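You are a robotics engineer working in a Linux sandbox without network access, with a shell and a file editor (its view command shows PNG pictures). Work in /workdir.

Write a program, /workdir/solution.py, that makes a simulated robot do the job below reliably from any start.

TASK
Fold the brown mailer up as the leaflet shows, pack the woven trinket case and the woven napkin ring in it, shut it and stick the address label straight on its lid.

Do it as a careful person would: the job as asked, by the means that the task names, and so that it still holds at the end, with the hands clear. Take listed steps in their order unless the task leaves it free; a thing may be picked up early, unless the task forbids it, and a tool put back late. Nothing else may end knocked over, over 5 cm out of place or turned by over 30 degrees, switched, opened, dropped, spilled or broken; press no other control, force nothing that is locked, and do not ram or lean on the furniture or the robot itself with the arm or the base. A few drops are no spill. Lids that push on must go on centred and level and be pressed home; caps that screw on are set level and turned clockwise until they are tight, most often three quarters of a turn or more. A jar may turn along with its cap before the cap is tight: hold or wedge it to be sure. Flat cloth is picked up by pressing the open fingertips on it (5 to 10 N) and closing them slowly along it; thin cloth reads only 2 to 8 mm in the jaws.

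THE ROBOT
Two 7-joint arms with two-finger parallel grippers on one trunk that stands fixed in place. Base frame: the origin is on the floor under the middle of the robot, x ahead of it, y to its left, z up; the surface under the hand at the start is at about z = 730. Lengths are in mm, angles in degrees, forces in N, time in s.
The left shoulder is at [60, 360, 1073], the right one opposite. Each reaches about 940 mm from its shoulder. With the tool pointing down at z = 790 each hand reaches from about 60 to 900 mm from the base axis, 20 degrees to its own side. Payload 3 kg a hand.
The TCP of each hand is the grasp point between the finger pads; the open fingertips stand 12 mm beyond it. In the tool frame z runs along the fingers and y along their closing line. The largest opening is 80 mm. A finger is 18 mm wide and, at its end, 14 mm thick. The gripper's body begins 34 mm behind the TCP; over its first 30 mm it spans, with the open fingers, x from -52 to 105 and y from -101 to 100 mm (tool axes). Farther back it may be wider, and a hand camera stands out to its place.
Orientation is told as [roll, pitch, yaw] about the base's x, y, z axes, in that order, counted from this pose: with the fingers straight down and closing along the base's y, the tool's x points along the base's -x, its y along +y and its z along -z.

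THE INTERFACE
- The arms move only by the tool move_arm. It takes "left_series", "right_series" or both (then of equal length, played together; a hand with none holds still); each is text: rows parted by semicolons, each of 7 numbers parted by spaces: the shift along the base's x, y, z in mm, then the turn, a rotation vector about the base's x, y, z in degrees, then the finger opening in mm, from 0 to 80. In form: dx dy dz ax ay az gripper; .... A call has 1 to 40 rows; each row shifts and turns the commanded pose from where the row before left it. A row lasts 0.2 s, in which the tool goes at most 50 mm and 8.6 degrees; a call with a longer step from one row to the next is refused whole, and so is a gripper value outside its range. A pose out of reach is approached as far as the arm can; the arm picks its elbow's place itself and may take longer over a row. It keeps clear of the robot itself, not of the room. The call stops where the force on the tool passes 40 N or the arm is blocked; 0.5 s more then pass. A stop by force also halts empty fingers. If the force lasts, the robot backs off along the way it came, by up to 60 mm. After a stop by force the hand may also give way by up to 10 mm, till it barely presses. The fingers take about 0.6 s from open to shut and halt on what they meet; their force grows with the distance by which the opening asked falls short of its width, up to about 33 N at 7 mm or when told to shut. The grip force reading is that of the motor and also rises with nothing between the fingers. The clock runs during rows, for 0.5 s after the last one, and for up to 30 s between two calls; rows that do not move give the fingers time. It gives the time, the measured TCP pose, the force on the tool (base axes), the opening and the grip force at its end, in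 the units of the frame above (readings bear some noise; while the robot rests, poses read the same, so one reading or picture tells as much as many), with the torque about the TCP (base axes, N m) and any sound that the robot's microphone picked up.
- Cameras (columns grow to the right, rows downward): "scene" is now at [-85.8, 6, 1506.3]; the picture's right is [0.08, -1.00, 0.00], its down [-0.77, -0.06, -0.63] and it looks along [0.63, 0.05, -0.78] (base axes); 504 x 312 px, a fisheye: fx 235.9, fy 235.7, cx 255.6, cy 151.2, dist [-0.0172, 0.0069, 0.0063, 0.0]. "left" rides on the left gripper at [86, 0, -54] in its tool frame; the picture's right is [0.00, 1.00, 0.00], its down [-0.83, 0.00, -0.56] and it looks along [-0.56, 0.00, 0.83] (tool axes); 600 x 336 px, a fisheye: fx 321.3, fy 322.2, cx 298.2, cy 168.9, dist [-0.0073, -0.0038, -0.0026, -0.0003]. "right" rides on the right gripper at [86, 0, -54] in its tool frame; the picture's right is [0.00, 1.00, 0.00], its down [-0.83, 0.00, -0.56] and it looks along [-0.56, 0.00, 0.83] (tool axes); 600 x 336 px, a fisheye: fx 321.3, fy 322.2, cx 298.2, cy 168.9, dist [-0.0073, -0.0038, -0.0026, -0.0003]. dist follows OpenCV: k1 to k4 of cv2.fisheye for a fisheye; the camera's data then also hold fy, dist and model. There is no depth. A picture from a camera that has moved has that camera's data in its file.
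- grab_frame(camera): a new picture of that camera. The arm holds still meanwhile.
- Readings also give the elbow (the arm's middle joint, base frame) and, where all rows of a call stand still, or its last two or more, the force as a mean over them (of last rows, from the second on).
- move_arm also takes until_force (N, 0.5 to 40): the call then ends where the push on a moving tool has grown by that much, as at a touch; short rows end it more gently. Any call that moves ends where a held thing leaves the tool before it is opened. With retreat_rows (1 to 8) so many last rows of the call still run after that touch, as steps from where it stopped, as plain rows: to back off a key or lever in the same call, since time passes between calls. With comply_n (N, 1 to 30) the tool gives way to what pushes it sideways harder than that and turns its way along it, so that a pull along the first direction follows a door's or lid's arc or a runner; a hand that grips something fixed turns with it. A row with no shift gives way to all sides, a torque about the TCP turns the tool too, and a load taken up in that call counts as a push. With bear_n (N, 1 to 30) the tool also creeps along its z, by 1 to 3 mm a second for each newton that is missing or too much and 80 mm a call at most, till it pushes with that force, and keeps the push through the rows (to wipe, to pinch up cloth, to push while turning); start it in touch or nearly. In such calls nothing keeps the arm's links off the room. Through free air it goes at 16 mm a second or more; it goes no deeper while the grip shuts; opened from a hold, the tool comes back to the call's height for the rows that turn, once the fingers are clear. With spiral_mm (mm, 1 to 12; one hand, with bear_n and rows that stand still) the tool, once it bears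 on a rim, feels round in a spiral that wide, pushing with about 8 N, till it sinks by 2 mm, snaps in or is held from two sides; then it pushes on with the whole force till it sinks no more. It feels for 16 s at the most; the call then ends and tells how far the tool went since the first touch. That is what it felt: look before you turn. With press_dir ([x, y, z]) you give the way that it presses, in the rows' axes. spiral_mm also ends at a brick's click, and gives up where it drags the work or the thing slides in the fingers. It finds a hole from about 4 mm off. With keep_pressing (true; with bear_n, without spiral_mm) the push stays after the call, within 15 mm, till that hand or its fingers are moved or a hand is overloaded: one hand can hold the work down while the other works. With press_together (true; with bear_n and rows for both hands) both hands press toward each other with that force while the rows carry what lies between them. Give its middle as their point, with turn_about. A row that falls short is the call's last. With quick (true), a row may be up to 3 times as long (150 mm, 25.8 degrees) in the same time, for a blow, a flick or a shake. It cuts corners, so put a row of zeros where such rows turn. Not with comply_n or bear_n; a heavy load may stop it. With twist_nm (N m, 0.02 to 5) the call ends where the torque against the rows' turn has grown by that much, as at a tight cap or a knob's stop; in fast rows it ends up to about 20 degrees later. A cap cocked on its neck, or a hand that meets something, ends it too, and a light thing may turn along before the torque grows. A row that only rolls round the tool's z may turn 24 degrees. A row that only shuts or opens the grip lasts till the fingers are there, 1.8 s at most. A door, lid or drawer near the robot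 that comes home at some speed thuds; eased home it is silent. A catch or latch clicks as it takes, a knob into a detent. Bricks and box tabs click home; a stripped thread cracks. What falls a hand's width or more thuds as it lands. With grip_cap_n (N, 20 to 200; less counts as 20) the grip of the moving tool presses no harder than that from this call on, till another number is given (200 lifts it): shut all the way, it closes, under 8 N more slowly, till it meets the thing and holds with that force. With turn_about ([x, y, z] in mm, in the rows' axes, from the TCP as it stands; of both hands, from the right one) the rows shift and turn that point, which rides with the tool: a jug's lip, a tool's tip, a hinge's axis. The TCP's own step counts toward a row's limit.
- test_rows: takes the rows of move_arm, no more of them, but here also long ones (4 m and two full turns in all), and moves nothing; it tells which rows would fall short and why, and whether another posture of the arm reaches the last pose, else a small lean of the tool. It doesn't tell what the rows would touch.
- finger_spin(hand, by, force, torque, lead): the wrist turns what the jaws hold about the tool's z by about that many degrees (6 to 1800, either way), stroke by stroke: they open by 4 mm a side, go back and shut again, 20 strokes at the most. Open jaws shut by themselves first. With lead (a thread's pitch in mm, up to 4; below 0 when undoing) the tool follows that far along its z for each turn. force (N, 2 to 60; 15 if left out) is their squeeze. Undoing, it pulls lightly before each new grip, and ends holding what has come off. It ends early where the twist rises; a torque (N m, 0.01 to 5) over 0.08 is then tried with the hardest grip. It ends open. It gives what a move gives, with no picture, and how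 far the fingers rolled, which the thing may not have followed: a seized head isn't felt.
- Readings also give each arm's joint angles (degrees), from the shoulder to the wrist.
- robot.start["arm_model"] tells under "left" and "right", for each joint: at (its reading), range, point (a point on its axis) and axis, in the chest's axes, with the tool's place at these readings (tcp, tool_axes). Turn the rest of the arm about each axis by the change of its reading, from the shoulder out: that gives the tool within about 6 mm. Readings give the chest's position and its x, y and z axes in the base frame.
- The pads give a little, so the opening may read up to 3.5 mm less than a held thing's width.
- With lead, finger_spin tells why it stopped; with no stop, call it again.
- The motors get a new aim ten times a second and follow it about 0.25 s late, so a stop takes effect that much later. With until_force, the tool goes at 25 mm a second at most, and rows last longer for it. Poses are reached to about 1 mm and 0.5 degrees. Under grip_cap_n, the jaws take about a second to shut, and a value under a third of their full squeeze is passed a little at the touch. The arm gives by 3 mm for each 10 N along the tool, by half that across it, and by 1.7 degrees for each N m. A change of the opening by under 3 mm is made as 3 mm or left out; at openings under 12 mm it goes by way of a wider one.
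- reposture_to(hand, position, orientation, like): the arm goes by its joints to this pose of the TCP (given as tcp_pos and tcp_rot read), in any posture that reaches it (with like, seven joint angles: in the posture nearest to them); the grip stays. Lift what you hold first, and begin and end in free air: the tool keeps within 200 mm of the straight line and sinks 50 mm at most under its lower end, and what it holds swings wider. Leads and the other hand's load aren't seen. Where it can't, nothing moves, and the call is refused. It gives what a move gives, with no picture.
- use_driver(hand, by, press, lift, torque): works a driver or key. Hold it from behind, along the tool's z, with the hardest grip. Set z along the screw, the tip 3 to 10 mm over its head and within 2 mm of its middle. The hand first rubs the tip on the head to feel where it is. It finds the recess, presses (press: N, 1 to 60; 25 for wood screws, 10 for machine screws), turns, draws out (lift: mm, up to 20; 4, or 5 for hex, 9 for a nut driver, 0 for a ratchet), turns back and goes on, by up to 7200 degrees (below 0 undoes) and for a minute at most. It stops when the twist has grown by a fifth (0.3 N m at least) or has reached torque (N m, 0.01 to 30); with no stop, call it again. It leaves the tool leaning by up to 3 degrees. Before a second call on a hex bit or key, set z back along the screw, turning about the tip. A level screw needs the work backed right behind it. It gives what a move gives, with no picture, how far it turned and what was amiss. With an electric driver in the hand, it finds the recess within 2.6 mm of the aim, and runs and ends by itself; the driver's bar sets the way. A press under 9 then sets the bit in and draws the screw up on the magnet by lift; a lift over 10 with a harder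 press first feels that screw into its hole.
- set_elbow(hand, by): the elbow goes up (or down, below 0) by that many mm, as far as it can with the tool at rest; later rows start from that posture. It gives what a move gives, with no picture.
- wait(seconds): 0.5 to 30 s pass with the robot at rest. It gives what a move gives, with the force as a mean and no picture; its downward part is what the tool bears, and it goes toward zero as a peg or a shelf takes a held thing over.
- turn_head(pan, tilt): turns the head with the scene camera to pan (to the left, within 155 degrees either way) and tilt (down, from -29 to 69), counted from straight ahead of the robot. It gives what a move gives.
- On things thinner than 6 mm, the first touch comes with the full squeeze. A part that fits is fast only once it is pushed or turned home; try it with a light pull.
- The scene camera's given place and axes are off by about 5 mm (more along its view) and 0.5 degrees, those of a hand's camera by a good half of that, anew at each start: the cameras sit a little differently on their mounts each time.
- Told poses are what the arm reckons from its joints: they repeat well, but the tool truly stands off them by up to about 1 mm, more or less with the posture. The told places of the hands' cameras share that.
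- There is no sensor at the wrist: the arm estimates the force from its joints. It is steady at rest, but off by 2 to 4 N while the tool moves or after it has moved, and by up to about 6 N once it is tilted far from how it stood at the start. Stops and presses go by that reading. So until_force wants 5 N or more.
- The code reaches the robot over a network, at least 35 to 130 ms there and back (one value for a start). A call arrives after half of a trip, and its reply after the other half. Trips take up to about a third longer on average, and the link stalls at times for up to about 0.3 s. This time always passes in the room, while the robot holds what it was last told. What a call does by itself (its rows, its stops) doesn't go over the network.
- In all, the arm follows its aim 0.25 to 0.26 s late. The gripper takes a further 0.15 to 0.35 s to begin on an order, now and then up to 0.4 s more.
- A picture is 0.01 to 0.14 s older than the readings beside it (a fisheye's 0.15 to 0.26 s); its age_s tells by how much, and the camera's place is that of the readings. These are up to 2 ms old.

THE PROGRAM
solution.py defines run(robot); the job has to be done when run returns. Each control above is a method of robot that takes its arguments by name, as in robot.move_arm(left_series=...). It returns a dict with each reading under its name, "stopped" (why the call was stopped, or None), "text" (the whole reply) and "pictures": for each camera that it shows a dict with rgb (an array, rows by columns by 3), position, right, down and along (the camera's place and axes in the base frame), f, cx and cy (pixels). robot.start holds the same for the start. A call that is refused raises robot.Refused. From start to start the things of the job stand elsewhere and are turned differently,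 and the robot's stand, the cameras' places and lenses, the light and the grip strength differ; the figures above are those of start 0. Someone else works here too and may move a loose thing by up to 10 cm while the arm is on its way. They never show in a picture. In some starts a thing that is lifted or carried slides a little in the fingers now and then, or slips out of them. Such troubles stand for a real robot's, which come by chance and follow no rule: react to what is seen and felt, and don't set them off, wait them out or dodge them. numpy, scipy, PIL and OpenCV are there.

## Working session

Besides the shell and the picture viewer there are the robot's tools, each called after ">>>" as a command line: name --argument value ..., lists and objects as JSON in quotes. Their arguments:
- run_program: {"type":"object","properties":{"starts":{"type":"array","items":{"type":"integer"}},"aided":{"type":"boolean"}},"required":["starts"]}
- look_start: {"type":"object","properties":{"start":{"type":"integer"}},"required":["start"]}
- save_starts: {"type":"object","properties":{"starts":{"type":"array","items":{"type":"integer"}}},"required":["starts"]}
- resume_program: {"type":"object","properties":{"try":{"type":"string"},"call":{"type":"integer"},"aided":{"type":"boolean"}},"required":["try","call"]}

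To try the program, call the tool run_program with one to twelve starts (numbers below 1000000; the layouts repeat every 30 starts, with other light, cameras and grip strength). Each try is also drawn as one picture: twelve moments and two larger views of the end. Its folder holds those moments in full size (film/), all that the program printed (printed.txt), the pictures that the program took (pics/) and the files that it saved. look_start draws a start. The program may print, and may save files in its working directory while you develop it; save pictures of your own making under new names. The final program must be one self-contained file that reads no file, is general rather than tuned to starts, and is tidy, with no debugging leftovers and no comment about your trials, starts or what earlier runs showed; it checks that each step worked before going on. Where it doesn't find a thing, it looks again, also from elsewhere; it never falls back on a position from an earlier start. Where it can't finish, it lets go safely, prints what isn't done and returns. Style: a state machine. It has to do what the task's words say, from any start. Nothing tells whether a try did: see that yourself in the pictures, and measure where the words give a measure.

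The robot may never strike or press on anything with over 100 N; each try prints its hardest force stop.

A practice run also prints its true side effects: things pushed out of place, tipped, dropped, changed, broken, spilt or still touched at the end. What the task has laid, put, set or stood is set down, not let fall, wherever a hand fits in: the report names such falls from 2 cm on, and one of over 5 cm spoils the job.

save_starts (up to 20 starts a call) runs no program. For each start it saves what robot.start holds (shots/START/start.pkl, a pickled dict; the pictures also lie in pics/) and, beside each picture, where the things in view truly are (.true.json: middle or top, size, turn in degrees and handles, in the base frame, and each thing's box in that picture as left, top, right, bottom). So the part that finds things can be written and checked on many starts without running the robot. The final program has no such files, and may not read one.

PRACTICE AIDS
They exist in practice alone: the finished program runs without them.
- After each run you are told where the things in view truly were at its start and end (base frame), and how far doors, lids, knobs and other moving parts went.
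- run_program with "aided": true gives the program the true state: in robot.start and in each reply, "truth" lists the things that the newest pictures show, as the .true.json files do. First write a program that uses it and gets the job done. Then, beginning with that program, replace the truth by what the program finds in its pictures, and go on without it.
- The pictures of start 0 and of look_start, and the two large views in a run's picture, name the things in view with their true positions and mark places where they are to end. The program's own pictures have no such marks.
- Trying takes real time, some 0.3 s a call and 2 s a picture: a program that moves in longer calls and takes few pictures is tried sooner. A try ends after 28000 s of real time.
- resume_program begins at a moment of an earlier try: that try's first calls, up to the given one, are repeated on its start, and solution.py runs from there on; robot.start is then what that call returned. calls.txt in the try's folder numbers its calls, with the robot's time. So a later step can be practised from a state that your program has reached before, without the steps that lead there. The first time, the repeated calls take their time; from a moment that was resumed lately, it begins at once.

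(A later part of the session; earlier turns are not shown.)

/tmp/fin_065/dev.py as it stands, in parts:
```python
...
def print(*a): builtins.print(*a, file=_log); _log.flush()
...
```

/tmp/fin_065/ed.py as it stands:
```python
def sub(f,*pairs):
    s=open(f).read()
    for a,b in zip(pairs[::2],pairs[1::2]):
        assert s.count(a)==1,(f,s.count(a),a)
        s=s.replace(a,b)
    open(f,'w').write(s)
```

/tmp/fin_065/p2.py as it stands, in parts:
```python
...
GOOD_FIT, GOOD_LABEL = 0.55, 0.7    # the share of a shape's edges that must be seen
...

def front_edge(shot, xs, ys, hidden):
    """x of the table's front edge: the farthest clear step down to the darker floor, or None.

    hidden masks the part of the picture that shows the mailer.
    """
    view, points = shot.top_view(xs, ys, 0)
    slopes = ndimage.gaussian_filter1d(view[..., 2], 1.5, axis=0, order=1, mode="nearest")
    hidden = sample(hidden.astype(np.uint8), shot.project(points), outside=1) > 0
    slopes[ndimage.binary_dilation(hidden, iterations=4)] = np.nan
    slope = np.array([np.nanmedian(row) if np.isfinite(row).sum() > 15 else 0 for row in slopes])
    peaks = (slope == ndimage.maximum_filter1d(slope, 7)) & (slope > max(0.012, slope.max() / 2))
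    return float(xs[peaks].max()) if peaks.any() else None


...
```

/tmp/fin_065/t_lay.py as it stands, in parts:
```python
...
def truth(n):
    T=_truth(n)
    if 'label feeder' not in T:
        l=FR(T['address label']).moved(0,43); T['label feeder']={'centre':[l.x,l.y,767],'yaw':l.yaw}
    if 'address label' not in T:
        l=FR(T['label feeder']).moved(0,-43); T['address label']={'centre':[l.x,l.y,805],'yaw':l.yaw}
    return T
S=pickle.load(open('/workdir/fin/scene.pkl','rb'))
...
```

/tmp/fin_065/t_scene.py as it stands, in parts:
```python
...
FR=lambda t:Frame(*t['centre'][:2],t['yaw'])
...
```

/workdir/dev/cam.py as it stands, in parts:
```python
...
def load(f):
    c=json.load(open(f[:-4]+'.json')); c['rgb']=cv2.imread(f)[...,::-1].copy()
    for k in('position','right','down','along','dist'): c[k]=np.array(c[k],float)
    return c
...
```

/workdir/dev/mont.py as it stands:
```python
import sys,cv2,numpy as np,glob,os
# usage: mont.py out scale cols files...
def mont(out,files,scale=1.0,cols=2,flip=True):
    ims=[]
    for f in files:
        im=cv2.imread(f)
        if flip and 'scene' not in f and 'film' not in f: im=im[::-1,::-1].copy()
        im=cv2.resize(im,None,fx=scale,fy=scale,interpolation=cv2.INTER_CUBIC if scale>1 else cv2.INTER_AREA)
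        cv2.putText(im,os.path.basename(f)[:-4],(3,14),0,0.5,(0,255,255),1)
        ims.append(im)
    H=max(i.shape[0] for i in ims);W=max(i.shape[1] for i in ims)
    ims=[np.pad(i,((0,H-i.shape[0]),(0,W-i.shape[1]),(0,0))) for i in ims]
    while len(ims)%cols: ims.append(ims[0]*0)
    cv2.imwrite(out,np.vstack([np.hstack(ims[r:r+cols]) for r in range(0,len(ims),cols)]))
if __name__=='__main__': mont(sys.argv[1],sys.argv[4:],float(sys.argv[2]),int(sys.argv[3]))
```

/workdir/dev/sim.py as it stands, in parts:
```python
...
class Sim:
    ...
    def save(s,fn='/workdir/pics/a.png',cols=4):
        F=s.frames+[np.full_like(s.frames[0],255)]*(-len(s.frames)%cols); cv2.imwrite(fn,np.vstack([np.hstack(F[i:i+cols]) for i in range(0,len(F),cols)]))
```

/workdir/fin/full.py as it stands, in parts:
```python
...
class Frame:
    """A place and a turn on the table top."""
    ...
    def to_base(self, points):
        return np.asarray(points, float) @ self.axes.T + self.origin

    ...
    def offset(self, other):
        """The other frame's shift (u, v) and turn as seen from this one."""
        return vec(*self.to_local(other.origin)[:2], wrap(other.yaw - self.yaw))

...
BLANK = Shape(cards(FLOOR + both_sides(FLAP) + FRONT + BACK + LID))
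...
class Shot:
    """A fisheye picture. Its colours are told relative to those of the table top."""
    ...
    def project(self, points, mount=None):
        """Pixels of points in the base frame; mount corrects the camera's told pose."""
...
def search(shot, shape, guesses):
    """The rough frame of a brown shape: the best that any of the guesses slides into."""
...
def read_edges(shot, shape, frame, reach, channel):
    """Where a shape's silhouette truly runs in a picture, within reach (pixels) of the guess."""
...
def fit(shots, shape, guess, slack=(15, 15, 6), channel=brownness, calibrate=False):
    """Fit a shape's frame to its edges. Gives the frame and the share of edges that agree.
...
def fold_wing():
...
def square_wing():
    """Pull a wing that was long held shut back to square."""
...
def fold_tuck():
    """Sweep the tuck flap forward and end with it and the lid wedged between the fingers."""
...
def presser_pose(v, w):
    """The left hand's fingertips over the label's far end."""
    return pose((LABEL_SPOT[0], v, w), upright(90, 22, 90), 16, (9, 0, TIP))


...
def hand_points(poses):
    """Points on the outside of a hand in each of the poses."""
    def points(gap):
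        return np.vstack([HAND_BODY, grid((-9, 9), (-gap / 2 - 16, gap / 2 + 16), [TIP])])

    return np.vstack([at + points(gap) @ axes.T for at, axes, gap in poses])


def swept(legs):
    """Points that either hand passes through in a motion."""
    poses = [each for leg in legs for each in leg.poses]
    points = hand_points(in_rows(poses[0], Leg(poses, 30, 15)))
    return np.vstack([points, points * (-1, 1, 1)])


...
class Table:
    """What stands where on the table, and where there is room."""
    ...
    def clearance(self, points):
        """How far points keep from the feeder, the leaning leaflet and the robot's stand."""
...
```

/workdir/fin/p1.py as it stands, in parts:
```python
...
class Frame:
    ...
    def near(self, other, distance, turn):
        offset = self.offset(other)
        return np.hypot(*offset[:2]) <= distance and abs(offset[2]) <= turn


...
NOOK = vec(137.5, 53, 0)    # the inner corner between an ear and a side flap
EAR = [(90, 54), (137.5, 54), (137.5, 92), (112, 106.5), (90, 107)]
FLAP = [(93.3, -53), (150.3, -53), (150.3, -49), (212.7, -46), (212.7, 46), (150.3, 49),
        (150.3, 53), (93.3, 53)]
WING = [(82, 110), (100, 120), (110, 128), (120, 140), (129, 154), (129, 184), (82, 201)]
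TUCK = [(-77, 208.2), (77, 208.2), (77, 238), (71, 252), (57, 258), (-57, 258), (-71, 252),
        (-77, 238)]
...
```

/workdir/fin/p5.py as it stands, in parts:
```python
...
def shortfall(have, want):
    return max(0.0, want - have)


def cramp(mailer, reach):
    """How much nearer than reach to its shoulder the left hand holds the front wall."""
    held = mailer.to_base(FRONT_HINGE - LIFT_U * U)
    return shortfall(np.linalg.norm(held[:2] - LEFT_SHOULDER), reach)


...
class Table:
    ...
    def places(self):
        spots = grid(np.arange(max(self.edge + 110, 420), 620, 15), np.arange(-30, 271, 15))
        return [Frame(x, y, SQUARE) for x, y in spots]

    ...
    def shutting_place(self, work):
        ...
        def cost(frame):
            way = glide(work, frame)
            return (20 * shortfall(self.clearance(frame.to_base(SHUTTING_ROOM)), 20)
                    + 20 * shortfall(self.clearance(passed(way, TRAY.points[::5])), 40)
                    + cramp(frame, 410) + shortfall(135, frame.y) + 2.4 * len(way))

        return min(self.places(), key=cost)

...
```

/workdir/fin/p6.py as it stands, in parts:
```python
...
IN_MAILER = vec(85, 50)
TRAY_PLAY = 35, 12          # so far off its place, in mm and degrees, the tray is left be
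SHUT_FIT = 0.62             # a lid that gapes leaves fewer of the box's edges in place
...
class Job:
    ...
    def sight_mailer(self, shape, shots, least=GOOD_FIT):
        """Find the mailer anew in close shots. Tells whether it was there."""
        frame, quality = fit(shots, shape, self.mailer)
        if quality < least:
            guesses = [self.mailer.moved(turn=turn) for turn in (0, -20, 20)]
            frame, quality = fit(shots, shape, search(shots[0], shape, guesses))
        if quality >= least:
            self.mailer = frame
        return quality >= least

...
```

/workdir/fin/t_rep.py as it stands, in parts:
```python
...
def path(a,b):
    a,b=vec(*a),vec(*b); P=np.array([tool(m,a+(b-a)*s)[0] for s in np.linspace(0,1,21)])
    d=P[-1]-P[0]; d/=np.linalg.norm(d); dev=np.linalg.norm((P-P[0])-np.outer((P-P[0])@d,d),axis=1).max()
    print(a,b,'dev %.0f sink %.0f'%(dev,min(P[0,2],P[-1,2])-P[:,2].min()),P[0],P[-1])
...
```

View /workdir/runs/086_start43/film.png

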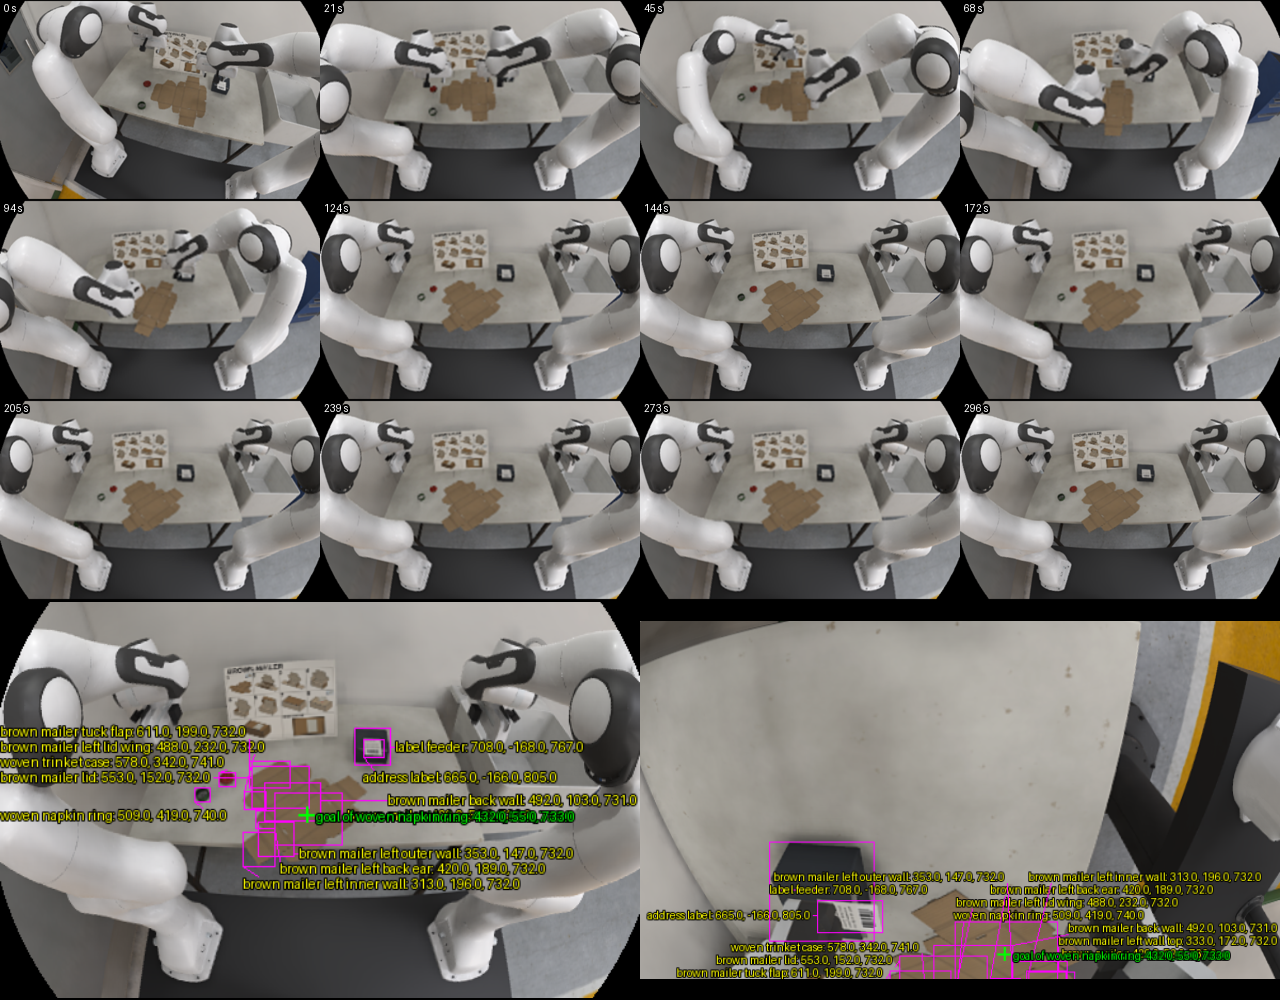

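```bash
cd /workdir; ls runs/086_start43/pics | head -30 | tr '\n' ' '; P=runs/086_start43/pics; python3 dev/mont.py pics/a.png 1 2 $(ls $P/*left.png | sed -n '2,3p') $(ls $P/*_left.png $P/*_right.png | sort | sed -n '19,20p'); sed -n '/^== pack/,/^== shut_lid/p' runs/086_start62/log.txt | tail -62 | cut -c1-190
```

```text
000_left.json 000_left.png 000_right.json 000_right.png 000_scene.json 000_scene.png 007_scene.json 007_scene.png 012_left.json 012_left.png 013_right.json 013_right.png 017_left.json 017_left.png 018_right.json 018_right.png 022_left.json 022_left.png 039_left.json 039_left.png 040_right.json 040_right.png 055_left.json 055_left.png 056_right.json 056_right.png 062_left.json 062_left.png 063_right.json 063_right.png 287 t515 pick l[-22,0,32] g22.4 F[-1,0,2] |   J[[-8,15,-4,161,14,4,-27]]
288 t517 feel_down l[-22,0,10] g22.4 F[-2,-1,2] |   J[[-12,20,0,160,16,0,-28]]
289 t519 pick l[-22,0,10] g5.3 F[-2,-1,2] | ring[403,436,741,42,0]  J[[-12,20,0,160,16,0,-28]]
290 t520 carry l[-22,0,40] g5.3 F[-2,0,-1] | ring[403,436,770,41,0]  J[[-6,13,-6,162,13,6,-26]]
291 t524 carry l[23,-25,80] g5.3 F[-3,0,0] | ring[486,162,810,41,0]  J[[25,14,-2,145,1,21,22]]
   fit 293 TRAY ['left'] q0.80 [511.5 207.5 -89.7] moved [ 0.4  0.4 -0. ] err [3.5 1.5 0.3]
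294 t526 carry l[23,-8,44] g5.3 F[-1,0,2] | ring[503,162,775,41,0]  J[[24,22,-2,140,2,17,20]]
295 t529 feel_down l[24,-8,13] g5.3 F[-2,0,1] | ring[504,161,744,41,0] !! touch  J[[23,27,-1,139,2,13,20]]
296 t531 set_down l[24,-8,13] g13.3 F[-3,1,2] |   J[[23,27,-1,139,2,14,20]]
297 t532 let_up l[24,-8,37] g13.3 F[-2,0,-1] |   J[[23,23,-1,140,2,16,20]]
298 t533 set_down l[23,-8,97] g13.3 F[-1,-1,0] |   J[[24,13,-2,142,1,24,21]]
== pack call 298 t533 cpu9 [ 24  13  -2 142   1  24  21] [ -18  -10    8  138    2   52 -101]
299 t535 locate l[-1,-20,228] g80.2 F[0,0,1] |   J[[22,-7,-3,143,0,44,20]]
300 t536 untwist l[-1,-20,227] g80.2 F[-1,-1,0] |   J[[10,-7,9,143,2,44,18]]
   fit 302 TRAY ['left'] q0.99 [511.1 207.5 -89.6] moved [ 0.  -0.4  0.2] err [2.5 1.1 0.4]
   thing 302 trinket case [503.4 231.7] err [ 2.4 -2.3]
   thing 302 napkin ring [507.3 157. ] err [ 3.3 -4. ]
== fold_lid call 302 t538 cpu9 [ 10  -7   9 143   2  44  18] [ -18  -10    8  138    2   52 -101]
303 t542 fold_lid r[261,20,190] g80.2 F[1,-1,-2] |   J[[4,12,26,129,14,33,-72]]
304 t544 untwist r[260,20,190] g80.2 F[2,-1,-4] |   J[[33,11,-2,129,24,35,-78]]
305 t547 hold_fron l[-148,-62,147] g19.8 F[-1,0,2] |   J[[17,-7,-18,160,20,25,-109]]
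306 t548 untwist l[-148,-62,148] g19.8 F[-2,-1,0] |   J[[-18,-8,19,160,30,26,-116]]
307 test every row is in reach
308 t550 hold_fron l[-78,-51,82] g19.8 F[-2,-1,0] |   J[[-13,9,23,155,23,17,-102]]
309 t551 hold_fron l[-68,-51,34] g19.8 F[-2,-2,2] |   J[[-11,19,22,153,21,8,-101]]
310 t553 hold_fron l[-68,-51,34] g2.7 F[-2,-2,1] |   J[[-11,19,22,153,21,8,-101]]
311 t553 hold_fron l[-68,-51,34] g2.7 F[-1,-3,8] |   J[[-11,19,22,153,21,8,-101]]
312 t556 fold_lid r[115,102,106] g39.9 F[2,-4,1] |   J[[14,45,21,99,76,39,-131]]
313 t559 fold_lid r[66,50,100] g40.3 F[3,-3,-2] | Rwing=122 ring[507,162,744,42,0]  J[[17,44,25,102,82,32,-134]]
314 t560 fold_lid r[59,51,96] g4.6 F[3,-3,2] | Rwing=172  J[[17,46,25,101,82,32,-134]]
315 t561 fold_lid r[59,52,96] g4.6 F[6,-4,8] |   J[[17,46,25,100,82,32,-134]]
316 t563 let_go l[-68,-52,31] g39.5 F[-2,-1,1] |   J[[-11,20,22,153,21,7,-101]]
317 t564 let_go l[-81,-51,101] g39.5 F[-1,1,0] |   J[[-15,5,24,155,24,20,-102]]
318 t565 fold_lid l[-190,-52,172] g39.5 F[0,0,0] |   J[[-23,-8,15,154,21,37,-114]]
319 t568 fold_lid l[-115,101,106] g39.5 F[-4,-1,1] |   J[[-31,35,20,114,50,64,-141]]
320 t571 fold_lid l[-65,50,100] g39.9 F[-5,-3,3] | Lwing=139  J[[-31,30,24,126,57,58,-146]]
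321 t572 fold_lid l[-60,52,95] g5.7 F[-8,-2,4] | Lwing=172  J[[-30,31,24,126,57,57,-146]]
322 t575 fold_lid l[-150,44,135] g32.3 F[-2,-1,1] | Lwing=91  J[[-36,25,20,125,50,67,-145]]
323 t579 fold_lid l[-10,109,197] g44.5 F[-1,0,0] |   J[[-5,15,20,120,-7,46,-71]]
324 t582 fold_lid l[-11,46,161] g44.5 F[-2,0,6] | tuck=86 case[504,236,745,91,1]  J[[-5,11,21,134,-6,37,-70]]
325 t585 fold_lid l[-11,40,140] g37.2 F[-3,0,5] | tuck=104  J[[-5,35,20,99,-1,87,-73]]
326 t587 fold_lid r[59,47,95] g31.9 F[3,-4,1] | Rwing=138 !! stopped in row 3 (left hand): the held thing left the tool; the commanded pose is now the measured one  J[[17,45,26,101,83,32,-13
327 t589 fold_lid r[150,44,135] g31.5 F[-1,-2,0] | Rwing=104  J[[8,33,25,115,82,39,-137]]
328 t592 fold_lid r[103,0,108] g49.8 F[2,-2,-2] |   J[[60,34,-12,107,164,5,-156]]
329 t594 fold_lid r[76,32,108] g49.8 F[1,-6,0] |   J[[59,40,-10,97,151,1,-143]]
330 t596 fold_lid r[86,31,107] g49.8 F[2,-3,-2] | Rwing=89  J[[62,39,-14,100,148,4,-138]]
331 t598 fold_lid r[177,-8,150] g49.8 F[0,-3,0] |   J[[73,23,-28,123,146,11,-138]]
332 t600 fold_lid r[259,20,190] g49.8 F[0,-3,-2] |   J[[58,13,-28,128,32,37,-84]]
   fit 334 TRAY ['right'] q0.88 [514.7 213.8 -89.6] moved [-6.3  3.6 -0. ] err [-1.8  0.7 -0.6]
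335 t603 fold_lid l[-11,37,139] g31.5 F[-2,0,4] | mailer[514,215,732,-90,0] lid=3 tuck=117 ring[508,166,744,42,0] case[504,240,744,91,0] !! stopped in row 3 (left hand): the held thing left 
336 t604 fold_lid l[-11,38,135] g31.5 F[-2,-1,7] | tuck=125  J[[-5,30,20,106,-2,77,-74]]
   fit 338 TRAY ['right'] q0.86 [514.1 217.2 -89.9] moved [-6.4 -0.6 -0.3] err [-2.2  0.1  0.1]
339 t608 fold_lid l[-10,26,130] g31.2 F[-3,0,4] | mailer[503,216,731,-90,0] back=91 tuck=133 ring[498,167,743,41,0] case[496,241,744,91,0]  J[[-6,23,20,118,-2,63,-74]]
   fit 341 TRAY ['right'] q0.84 [503.1 218.4 -90. ] moved [ -4.2 -11.1  -0.1] err [-2.4  0.1 -0. ]
342 t612 fold_lid l[-10,15,126] g31.5 F[-2,2,5] | mailer[498,217,731,-90,0] lid=14 tuck=128 ring[494,168,743,41,0] case[492,243,744,90,0]  J[[-6,16,21,130,-2,50,-73]]
   fit 344 TRAY ['right'] q0.82 [498.3 219.4 -90.2] moved [-4.  -4.8 -0.2] err [-2.4  0.3 -0.2]
345 t616 fold_lid l[-10,4,119] g31.5 F[-2,2,4] | mailer[495,218,731,-90,0] lid=25 ring[490,168,743,41,0] case[488,244,744,90,0]  J[[-6,10,21,141,-4,34,-71]]
   fit 347 TRAY ['right'] q0.83 [495.1 220.2 -90.7] moved [-3.9 -3.2 -0.5] err [-2.2  0.1 -0.7]
348 t620 fold_lid l[-10,-7,108] g31.9 F[-3,1,6] | lid=38  J[[-3,8,18,151,-14,16,-62]]
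   fit 350 TRAY ['right'] q0.83 [493.7 220.9 -90.8] moved [-3.7 -1.4 -0.1] err [-1.9  0.7 -0.8]
351 t624 fold_lid l[-9,-16,95] g31.9 F[0,-4,7] | lid=51  J[[23,11,-16,151,-70,-1,-12]]
== shut_lid call 351 t624 cpu10 [ 23  11 -16 151 -70  -1 -12] [ 58  13 -28 128  32  37 -84]
```

View /workdir/pics/a.png

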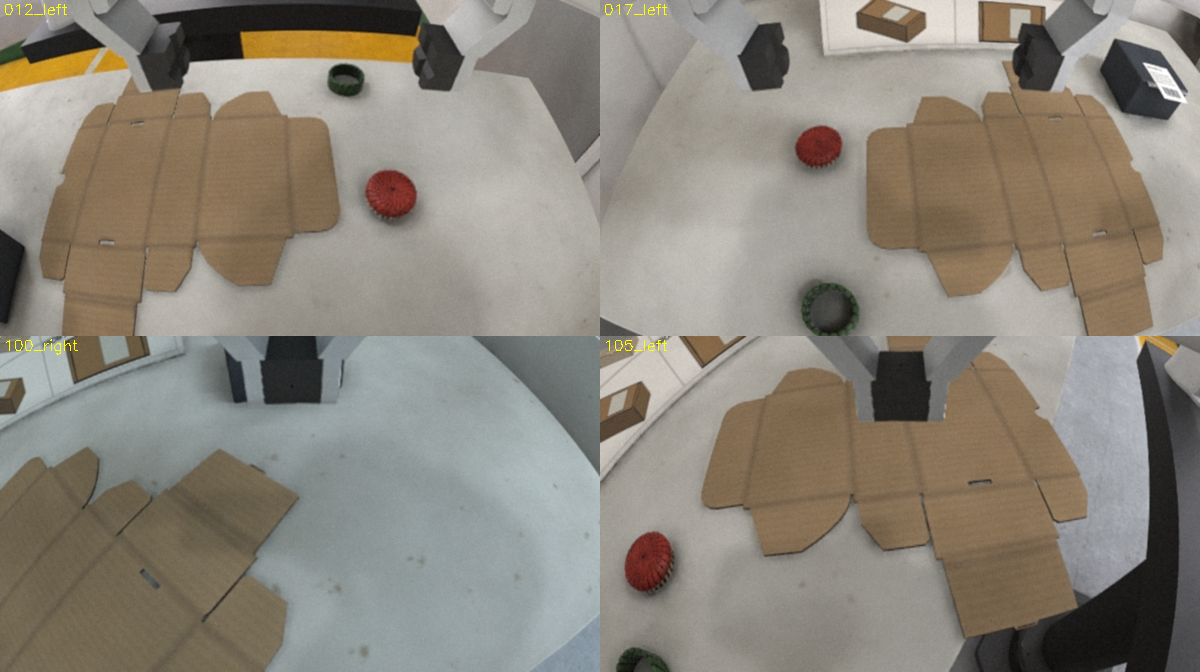

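```bash
cd /workdir/fin; cat t_lay.py | head -30; cat > t_c43.py <<'E'
exec(''.join(open(f'/workdir/fin/p{k}.py').read() for k in (1,2)))
import json,sys
from PIL import Image
np.set_printoptions(precision=2,suppress=True,linewidth=200)
def shot(d,n,mount=None):
    j=json.load(open(f'/workdir/runs/{d}/pics/{n}.json')); j['rgb']=np.array(Image.open(f'/workdir/runs/{d}/pics/{n}.png').convert('RGB')); return Shot(n.split('_')[1],j,mount)
if __name__=='__main__':
    d='086_start43'; T=Frame(552,26,3.0)
    print(json.load(open(f'/workdir/runs/{d}/pics/012_left.json')))
    for n in ('012_left','017_left','013_right','018_right'):
        f,q=fit([shot(d,n)],BLANK,T); print(n,q,T.offset(f))
    for ns in (('012_left','017_left'),('013_right','018_right')):
        ss=[shot(d,n) for n in ns]; f,q=fit(ss,BLANK,T,calibrate=True); print(q,T.offset(f),ss[0].mount)
        ims=[]
        for s in ss:
            pts,nor,found,sharp=read_edges(s,BLANK,f,3,brownness); px=s.project(f.to_base(pts)); miss=((px-found)*nor).sum(1)
            im=cv2.resize(np.clip(s.rgb*170,0,255).astype(np.uint8),None,fx=2,fy=2)
            for p,m,sh in zip(px,miss,sharp): cv2.circle(im,tuple(int(v) for v in p*2+0.5),2,(0,0,0) if not sh else (0,255,0) if abs(m)<0.8 else (255,0,0) if m>0 else (0,0,255),-1)
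            ims.append(im)
        if 'left' in ns[0]: Image.fromarray(np.vstack(ims)).save('/workdir/pics/a.png')
E
python3 t_c43.py
cat > /tmp/t2.py <<'E'
src=open('/workdir/fin/t_lay.py').read().split("if __name__=='__main__':")[0]
exec(src)
for k in(3,4,5): exec(open(f'/workdir/fin/p{k}.py').read())
n=2;T=truth(n); e,le,lf=S[n]; t=Table(e,le); t.leaflet=lf; t.label=FR(T['address label'])
for x,y in((510,120),(480,120),(450,90),(510,165)):
  f=Frame(x,y,-90)
  for name,P in dict(wing=swept(fold_wing()),sq=swept(square_wing()),tuck=swept(fold_tuck()),pr=hand_points([presser_pose(90, 88), presser_pose(36, 58)])).items():
    c=[t.clearance(f.to_base(p[None])) for p in P]; print(x,y,name,int(min(c)),P[np.argmin(c)].astype(int))
E
python3 /tmp/t2.py
```

```text
exec(open('/workdir/fin/t_scene.py').read().split("if __name__")[0])
_truth=truth
def truth(n):
    T=_truth(n)
    if 'label feeder' not in T:
        l=FR(T['address label']).moved(0,43); T['label feeder']={'centre':[l.x,l.y,767],'yaw':l.yaw}
    if 'address label' not in T:
        l=FR(T['label feeder']).moved(0,-43); T['address label']={'centre':[l.x,l.y,805],'yaw':l.yaw}
    return T
S=pickle.load(open('/workdir/fin/scene.pkl','rb'))
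K=0.22
def px(p): p=np.asarray(p,float); return np.round(np.stack([(620-p[...,1])*K,(950-p[...,0])*K],-1)).astype(np.int32)
def draw(T,e,le,lf,txt,work=None,extra=()):
    im=np.full((int(780*K),int(1240*K),3),255,np.uint8)
    for x in range(200,950,100): cv2.line(im,px((x,620)),px((x,-620)),(225,225,225))
    cv2.line(im,px((950,0)),px((150,0)),(225,225,225))
    m=FR(T['brown mailer'])
    for f in BLANK.faces[::2]: cv2.fillPoly(im,[px(m.to_base(f))],(120,170,210))
    if work:
        for f in BLANK.faces[::2]: cv2.polylines(im,[px(work.to_base(f))],True,(0,90,150))
    for k,c in(('woven trinket case',(0,0,220)),('woven napkin ring',(0,150,0))): cv2.circle(im,px(T[k]['centre'][:2]),int(27*K),c,-1)
    for p in extra: cv2.circle(im,px(p),int(27*K),(255,0,255),1)
    cv2.fillPoly(im,[px(FR(T['label feeder']).to_base([(*c,0) for c in rectangle(-60,60,-59,59)]))],(40,40,40))
    cv2.fillPoly(im,[px(FR(T['address label']).to_base([(*c,0) for c in rectangle(-30,30,-40,40)]))],(200,200,0))
    cv2.polylines(im,[px([(950,le),(e,le),(e,le-1200),(950,le-1200)])],False,(255,0,0))
    if lf: cv2.line(im,px((lf[0],lf[1]-210)),px((lf[0],lf[1]+210)),(200,0,200),2)
    cv2.putText(im,txt,(3,12),0,0.45,(0,0,0)); cv2.rectangle(im,(0,0),im.shape[1::-1],(0,0,0))
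    return im
def sheet(ims,f='/workdir/pics/lay.png'): cv2.imwrite(f,np.vstack([np.hstack(ims[r:r+6]) for r in range(0,len(ims),6)]))
if __name__=='__main__':
{'position': [746.6, 246.6, 1030.2], 'right': [-0.0007, -1.0, -0.0013], 'down': [-0.8279, -0.0001, 0.5609], 'along': [-0.5609, 0.0015, -0.8279], 'f': 321.3, 'cx': 298.2, 'cy': 168.9, 'fy': 322.2, 'dist': [-0.0073, -0.0038, -0.0026, -0.0003], 'model': 'fisheye', 'age_s': 0.208}
012_left 0.8042813455657493 [7.39 0.06 0.23]
017_left 0.7412790697674418 [-1.36  1.29  0.64]
013_right 0.660056657223796 [-2.35 -0.61  0.69]
018_right 0.8857142857142857 [-0.91  1.74  0.65]
0.7809667673716012 [2.92 0.67 0.45] [ 0.08  3.06  1.13 -0.16 -0.08 -0.06]
0.9389204545454546 [-1.64  0.26  0.65] [-1.7  -1.03  3.23  0.02  0.1   0.11]
510 120 wing 6 [312  87  83]
510 120 sq 66 [231  34 141]
510 120 tuck 64 [-15 187 152]
510 120 pr 27 [  3 202 109]
480 120 wing 6 [312  87  83]
480 120 sq 68 [249  32 145]
480 120 tuck 88 [-15 187 152]
480 120 pr 51 [  3 202 109]
450 90 wing -11 [271 129  59]
450 90 sq 68 [249  32 145]
450 90 tuck 112 [-15 187 152]
450 90 pr 75 [  3 202 109]
510 165 wing 19 [312  87  83]
510 165 sq 84 [258  30 153]
510 165 tuck 64 [-15 187 152]
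510 165 pr 27 [  3 202 109]
```

View /workdir/pics/a.png

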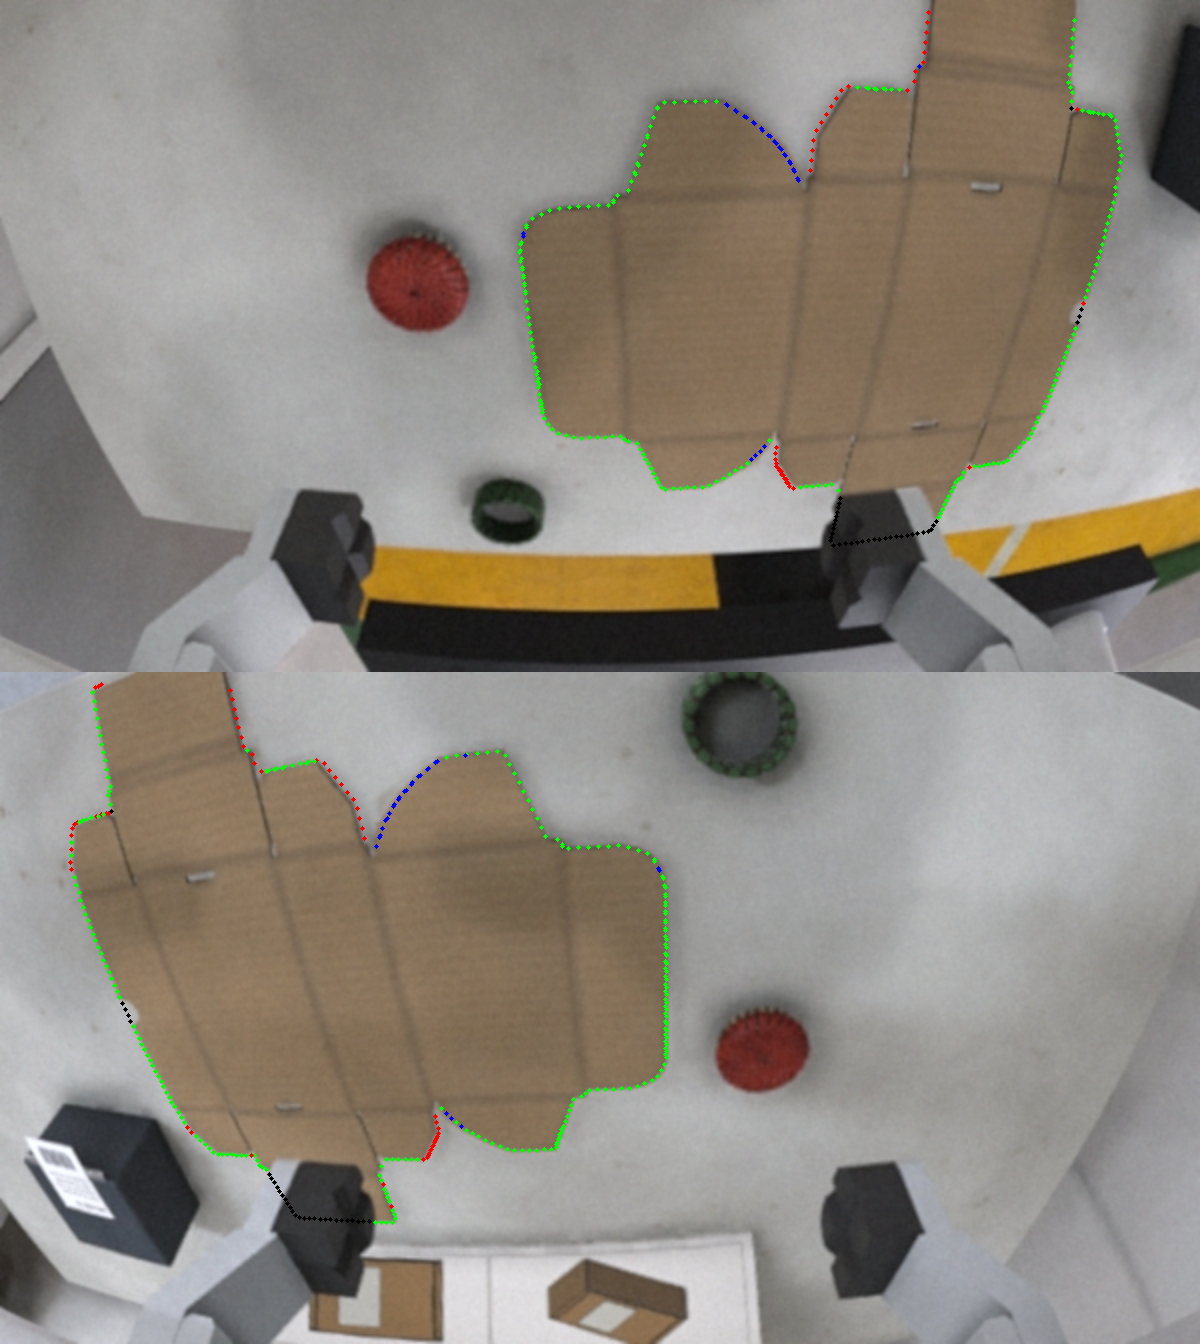

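```bash
cd /workdir/fin; cat > t_out.py <<'E'
exec(open('t_c43.py').read().split("if __name__")[0])
import glob,os,re
acc={}
for d in ['086_start43','086_start42','086_start45','086_start37','086_start52','086_start62','085_start35','085_start36']:
    L=open(f'/workdir/runs/{d}/log.txt').read(); m=re.search(r"BLANK \['left', 'left'\] q\S+ \[([^\]]*)\]",L); T=Frame(*map(float,m.group(1).split()))
    for cam in('left','right'):
        ns=[os.path.basename(p)[:-4] for p in sorted(glob.glob(f'/workdir/runs/{d}/pics/*_{cam}.png'))[1:3]]
        ss=[shot(d,n) for n in ns]; f,q=fit(ss,BLANK,T,calibrate=True); print(d,cam,'%.2f'%q,end='; ')
        for s in ss:
            pts,nor,found,sharp=read_edges(s,BLANK,f,5,brownness); px=s.project(f.to_base(pts)); miss=((found-px)*nor).sum(1)
            J=np.stack([((s.project(f.to_base(pts+e))-px)*nor).sum(1) for e in (U,V)],1); mm=miss/np.linalg.norm(J,axis=1)
            for p,v,sh in zip(pts,mm,sharp):
                if sh: acc.setdefault((round(abs(p[0])),round(p[1]) if p[1]>108 else round(abs(p[1]))),[]).append(v)
print()
print(' '.join('%d,%d:%.1f'%(*k,np.median(v)) for k,v in sorted(acc.items(),key=lambda kv:kv[0][::-1]) if len(v)>8 and abs(np.median(v))>0.55))
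E
python3 t_out.py
```

```text
086_start43 left 0.78; 086_start43 right 0.94; 086_start42 left 0.90; 086_start42 right 0.83; 086_start45 left 0.89; 086_start45 right 0.90; 086_start37 left 0.87; 086_start37 right 0.87; 086_start52 left 0.82; 086_start52 right 0.89; 086_start62 left 0.91; 086_start62 right 0.82; 085_start35 left 0.89; 085_start35 right 0.92; 085_start36 left 0.87; 085_start36 right 0.89; 
213,3:1.8 213,8:1.5 213,38:-0.6 213,43:-0.6 150,51:0.8 138,56:-2.2 135,93:-1.4 131,96:-1.4 127,98:-1.2 123,100:-1.4 118,103:-1.2 114,105:-1.3 93,107:-0.7 98,107:-1.0 104,107:-1.2 109,107:-1.4 2,108:-9.9 8,108:-6.9 89,114:1.2 93,116:1.6 98,119:1.8 102,121:1.6 105,124:1.6 108,127:1.3 112,130:1.3 115,134:1.3 118,138:1.0 122,142:1.0 124,147:0.9 128,152:0.7 129,156:0.6 129,162:0.6 129,166:0.7 129,172:0.7 129,176:0.7 129,182:0.6 127,185:0.6 122,187:0.7 117,188:0.7 113,190:0.6 108,192:0.7 103,193:0.6 98,195:0.6 94,197:0.6 84,200:0.6 82,201:1.2 74,245:1.1 64,255:1.2 59,257:0.7
```

```bash
cd /workdir/fin; cat > /tmp/e1.py <<'E'
from ed import sub
sub('p1.py','EAR = [(90, 54), (137.5, 54), (137.5, 92), (112, 106.5), (90, 107)]','EAR = [(90, 54), (137.5, 54), (137.5, 90.4), (111.5, 105.2), (90, 106.4)]',
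'WING = [(82, 110), (100, 120), (110, 128), (120, 140), (129, 154), (129, 184), (82, 201)]','WING = [(82, 109), (101, 118.5), (111, 127), (121, 139.5), (129.6, 154), (129.6, 184.5),\n        (82, 201.7)]',
'(77, 238), (71, 252), (57, 258), (-57, 258), (-71, 252),','(77, 238), (72, 253), (57, 258), (-57, 258), (-72, 253),')
sub('p2.py','''def front_edge(''','''def fit_together(shots, shape, guess):
    """The two arms err differently, so shots that nearly agree are also judged one by one."""
    frame, quality = fit(shots, shape, guess)
    if quality < GOOD_FIT and len(shots) > 1:
        fits = [fit([shot], shape, frame, slack=(3, 3, 1)) for shot in shots]
        quality = max(quality, np.mean([share * own.near(frame, 7, 3) for own, share in fits]))
    return frame, quality


def front_edge(''')
sub('p6.py','''        frame, quality = fit(shots, shape, self.mailer)
        if quality < least:''','''        frame, quality = fit_together(shots, shape, self.mailer)
        if quality < least:''','frame, quality = fit(shots, shape, search(shots[0], shape, guesses))','frame, quality = fit_together(shots, shape, search(shots[0], shape, guesses))',
'TRAY_PLAY = 35, 12 ','TRAY_PLAY = 20, 10 ')
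sub('p5.py','''                    + cramp(frame, 410) + shortfall(135, frame.y) + 2.4 * len(way))

        return min(self.places(), key=cost)''','''                    + cramp(frame, 410) + 2 * shortfall(135, frame.y)
                    + (0 if frame is work else 40 + 2.4 * len(way)))

        return min([work, *self.places()], key=cost)''')
E
PYTHONPATH=. python3 /tmp/e1.py; python3 t_out.py | cut -c1-900; python3 t_lid.py | grep slide | cut -c1-120;  cat > /tmp/t3.py <<'E'
exec(open('t_c43.py').read().split("if __name__")[0])
import pickle,glob,os
d='086_start43'; st=pickle.load(open(f'/workdir/runs/{d}/state_83.pkl','rb')); M=st['plain']['mounts']
fs=sorted(glob.glob(f'/workdir/runs/{d}/pics/*_left.png')+glob.glob(f'/workdir/runs/{d}/pics/*_right.png'))
ns=[os.path.basename(p)[:-4] for p in fs][19:21]; print(ns)
ss=[shot(d,n,M[n.split('_')[1]]) for n in ns]; T=Frame(429,52,-51)
f,q=fit(ss,BLANK,T); print(q,T.offset(f)); print(fit_together(ss,BLANK,T)[1])
for s in ss: g,q=fit([s],BLANK,f,slack=(3,3,1)); print(q,T.offset(g))
st=pickle.load(open(sorted(glob.glob('/workdir/runs/086_start62/state_3*.pkl'))[0],'rb')); print(st['frames'],st['table'])
E
python3 /tmp/t3.py
```

```text
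086_start43 left 0.89; 086_start43 right 0.95; 086_start42 left 0.93; 086_start42 right 0.91; 086_start45 left 0.93; 086_start45 right 0.90; 086_start37 left 0.89; 086_start37 right 0.89; 086_start52 left 0.90; 086_start52 right 0.91; 086_start62 left 0.96; 086_start62 right 0.94; 085_start35 left 0.93; 085_start35 right 0.95; 085_start36 left 0.92; 085_start36 right 0.93; 
213,3:1.8 213,8:1.4 213,43:-0.6 150,51:0.7 138,57:-2.1 2,108:-10.4 8,108:-6.9 74,246:0.7 70,254:-0.8 64,256:0.7 60,257:0.6 10,258:0.6 25,258:0.6 45,258:0.6 50,258:0.6 55,258:0.6
2 edge 227.0 left 636.0 work 510.0 210.0 H406 D474 clr20 | lid 510.0 165.0 D490 clr19 slide 1.3s
13 edge 337.0 left 684.0 work 507.0 225.0 H401 D466 clr19 | lid 462.0 75.0 D492 clr27 slide 0.9s
17 edge 275.0 left 632.0 work 510.0 210.0 H406 D474 clr22 | lid 495.0 135.0 D489 clr37 slide 1.0s
18 edge 293.0 left 624.0 work 495.0 180.0 H399 D470 clr21 | lid 555.0 135.0 D543 clr23 slide 1.0s
22 edge 279.0 left 696.0 work 525.0 270.0 H414 D473 clr22 | lid 555.0 135.0 D543 clr29 slide 1.1s
23 edge 287.0 left 628.0 work 510.0 210.0 H406 D474 clr24 | lid 495.0 135.0 D489 clr43 slide 1.1s
25 edge 225.0 left 572.0 work 495.0 180.0 H399 D470 clr21 | lid 495.0 135.0 D489 clr23 slide 1.1s
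29 edge 231.0 left 632.0 work 510.0 210.0 H406 D474 clr20 | lid 495.0 135.0 D489 clr52 slide 1.1s
['105_left', '106_right']
0.52 [-0.44  1.9  -0.74]
0.8057265475984048
0.8424657534246576 [ 2.61  3.28 -0.11]
0.7689873417721519 [-1.05 -1.02  0.16]
{'mailer': (511.1399977733305, 207.5127713204042, -89.5871094902218), 'brink': (320.0, 0.0, -90.0), 'work': (510.0, 210.0, -90.0), 'shutting': (510.0, 180.0, -90.0)} (230.0, 644.0, (np.float64(674.0), np.float64(66.0)), (524.9462736587883, -267.9867006757489, -61.700913977445595), {'trinket case': array([505.18, 235.32]), 'napkin ring': array([504.05, 161.91])})
```

```bash
cd /workdir/fin; ./mk "" 0
```

```text
(no output)
```

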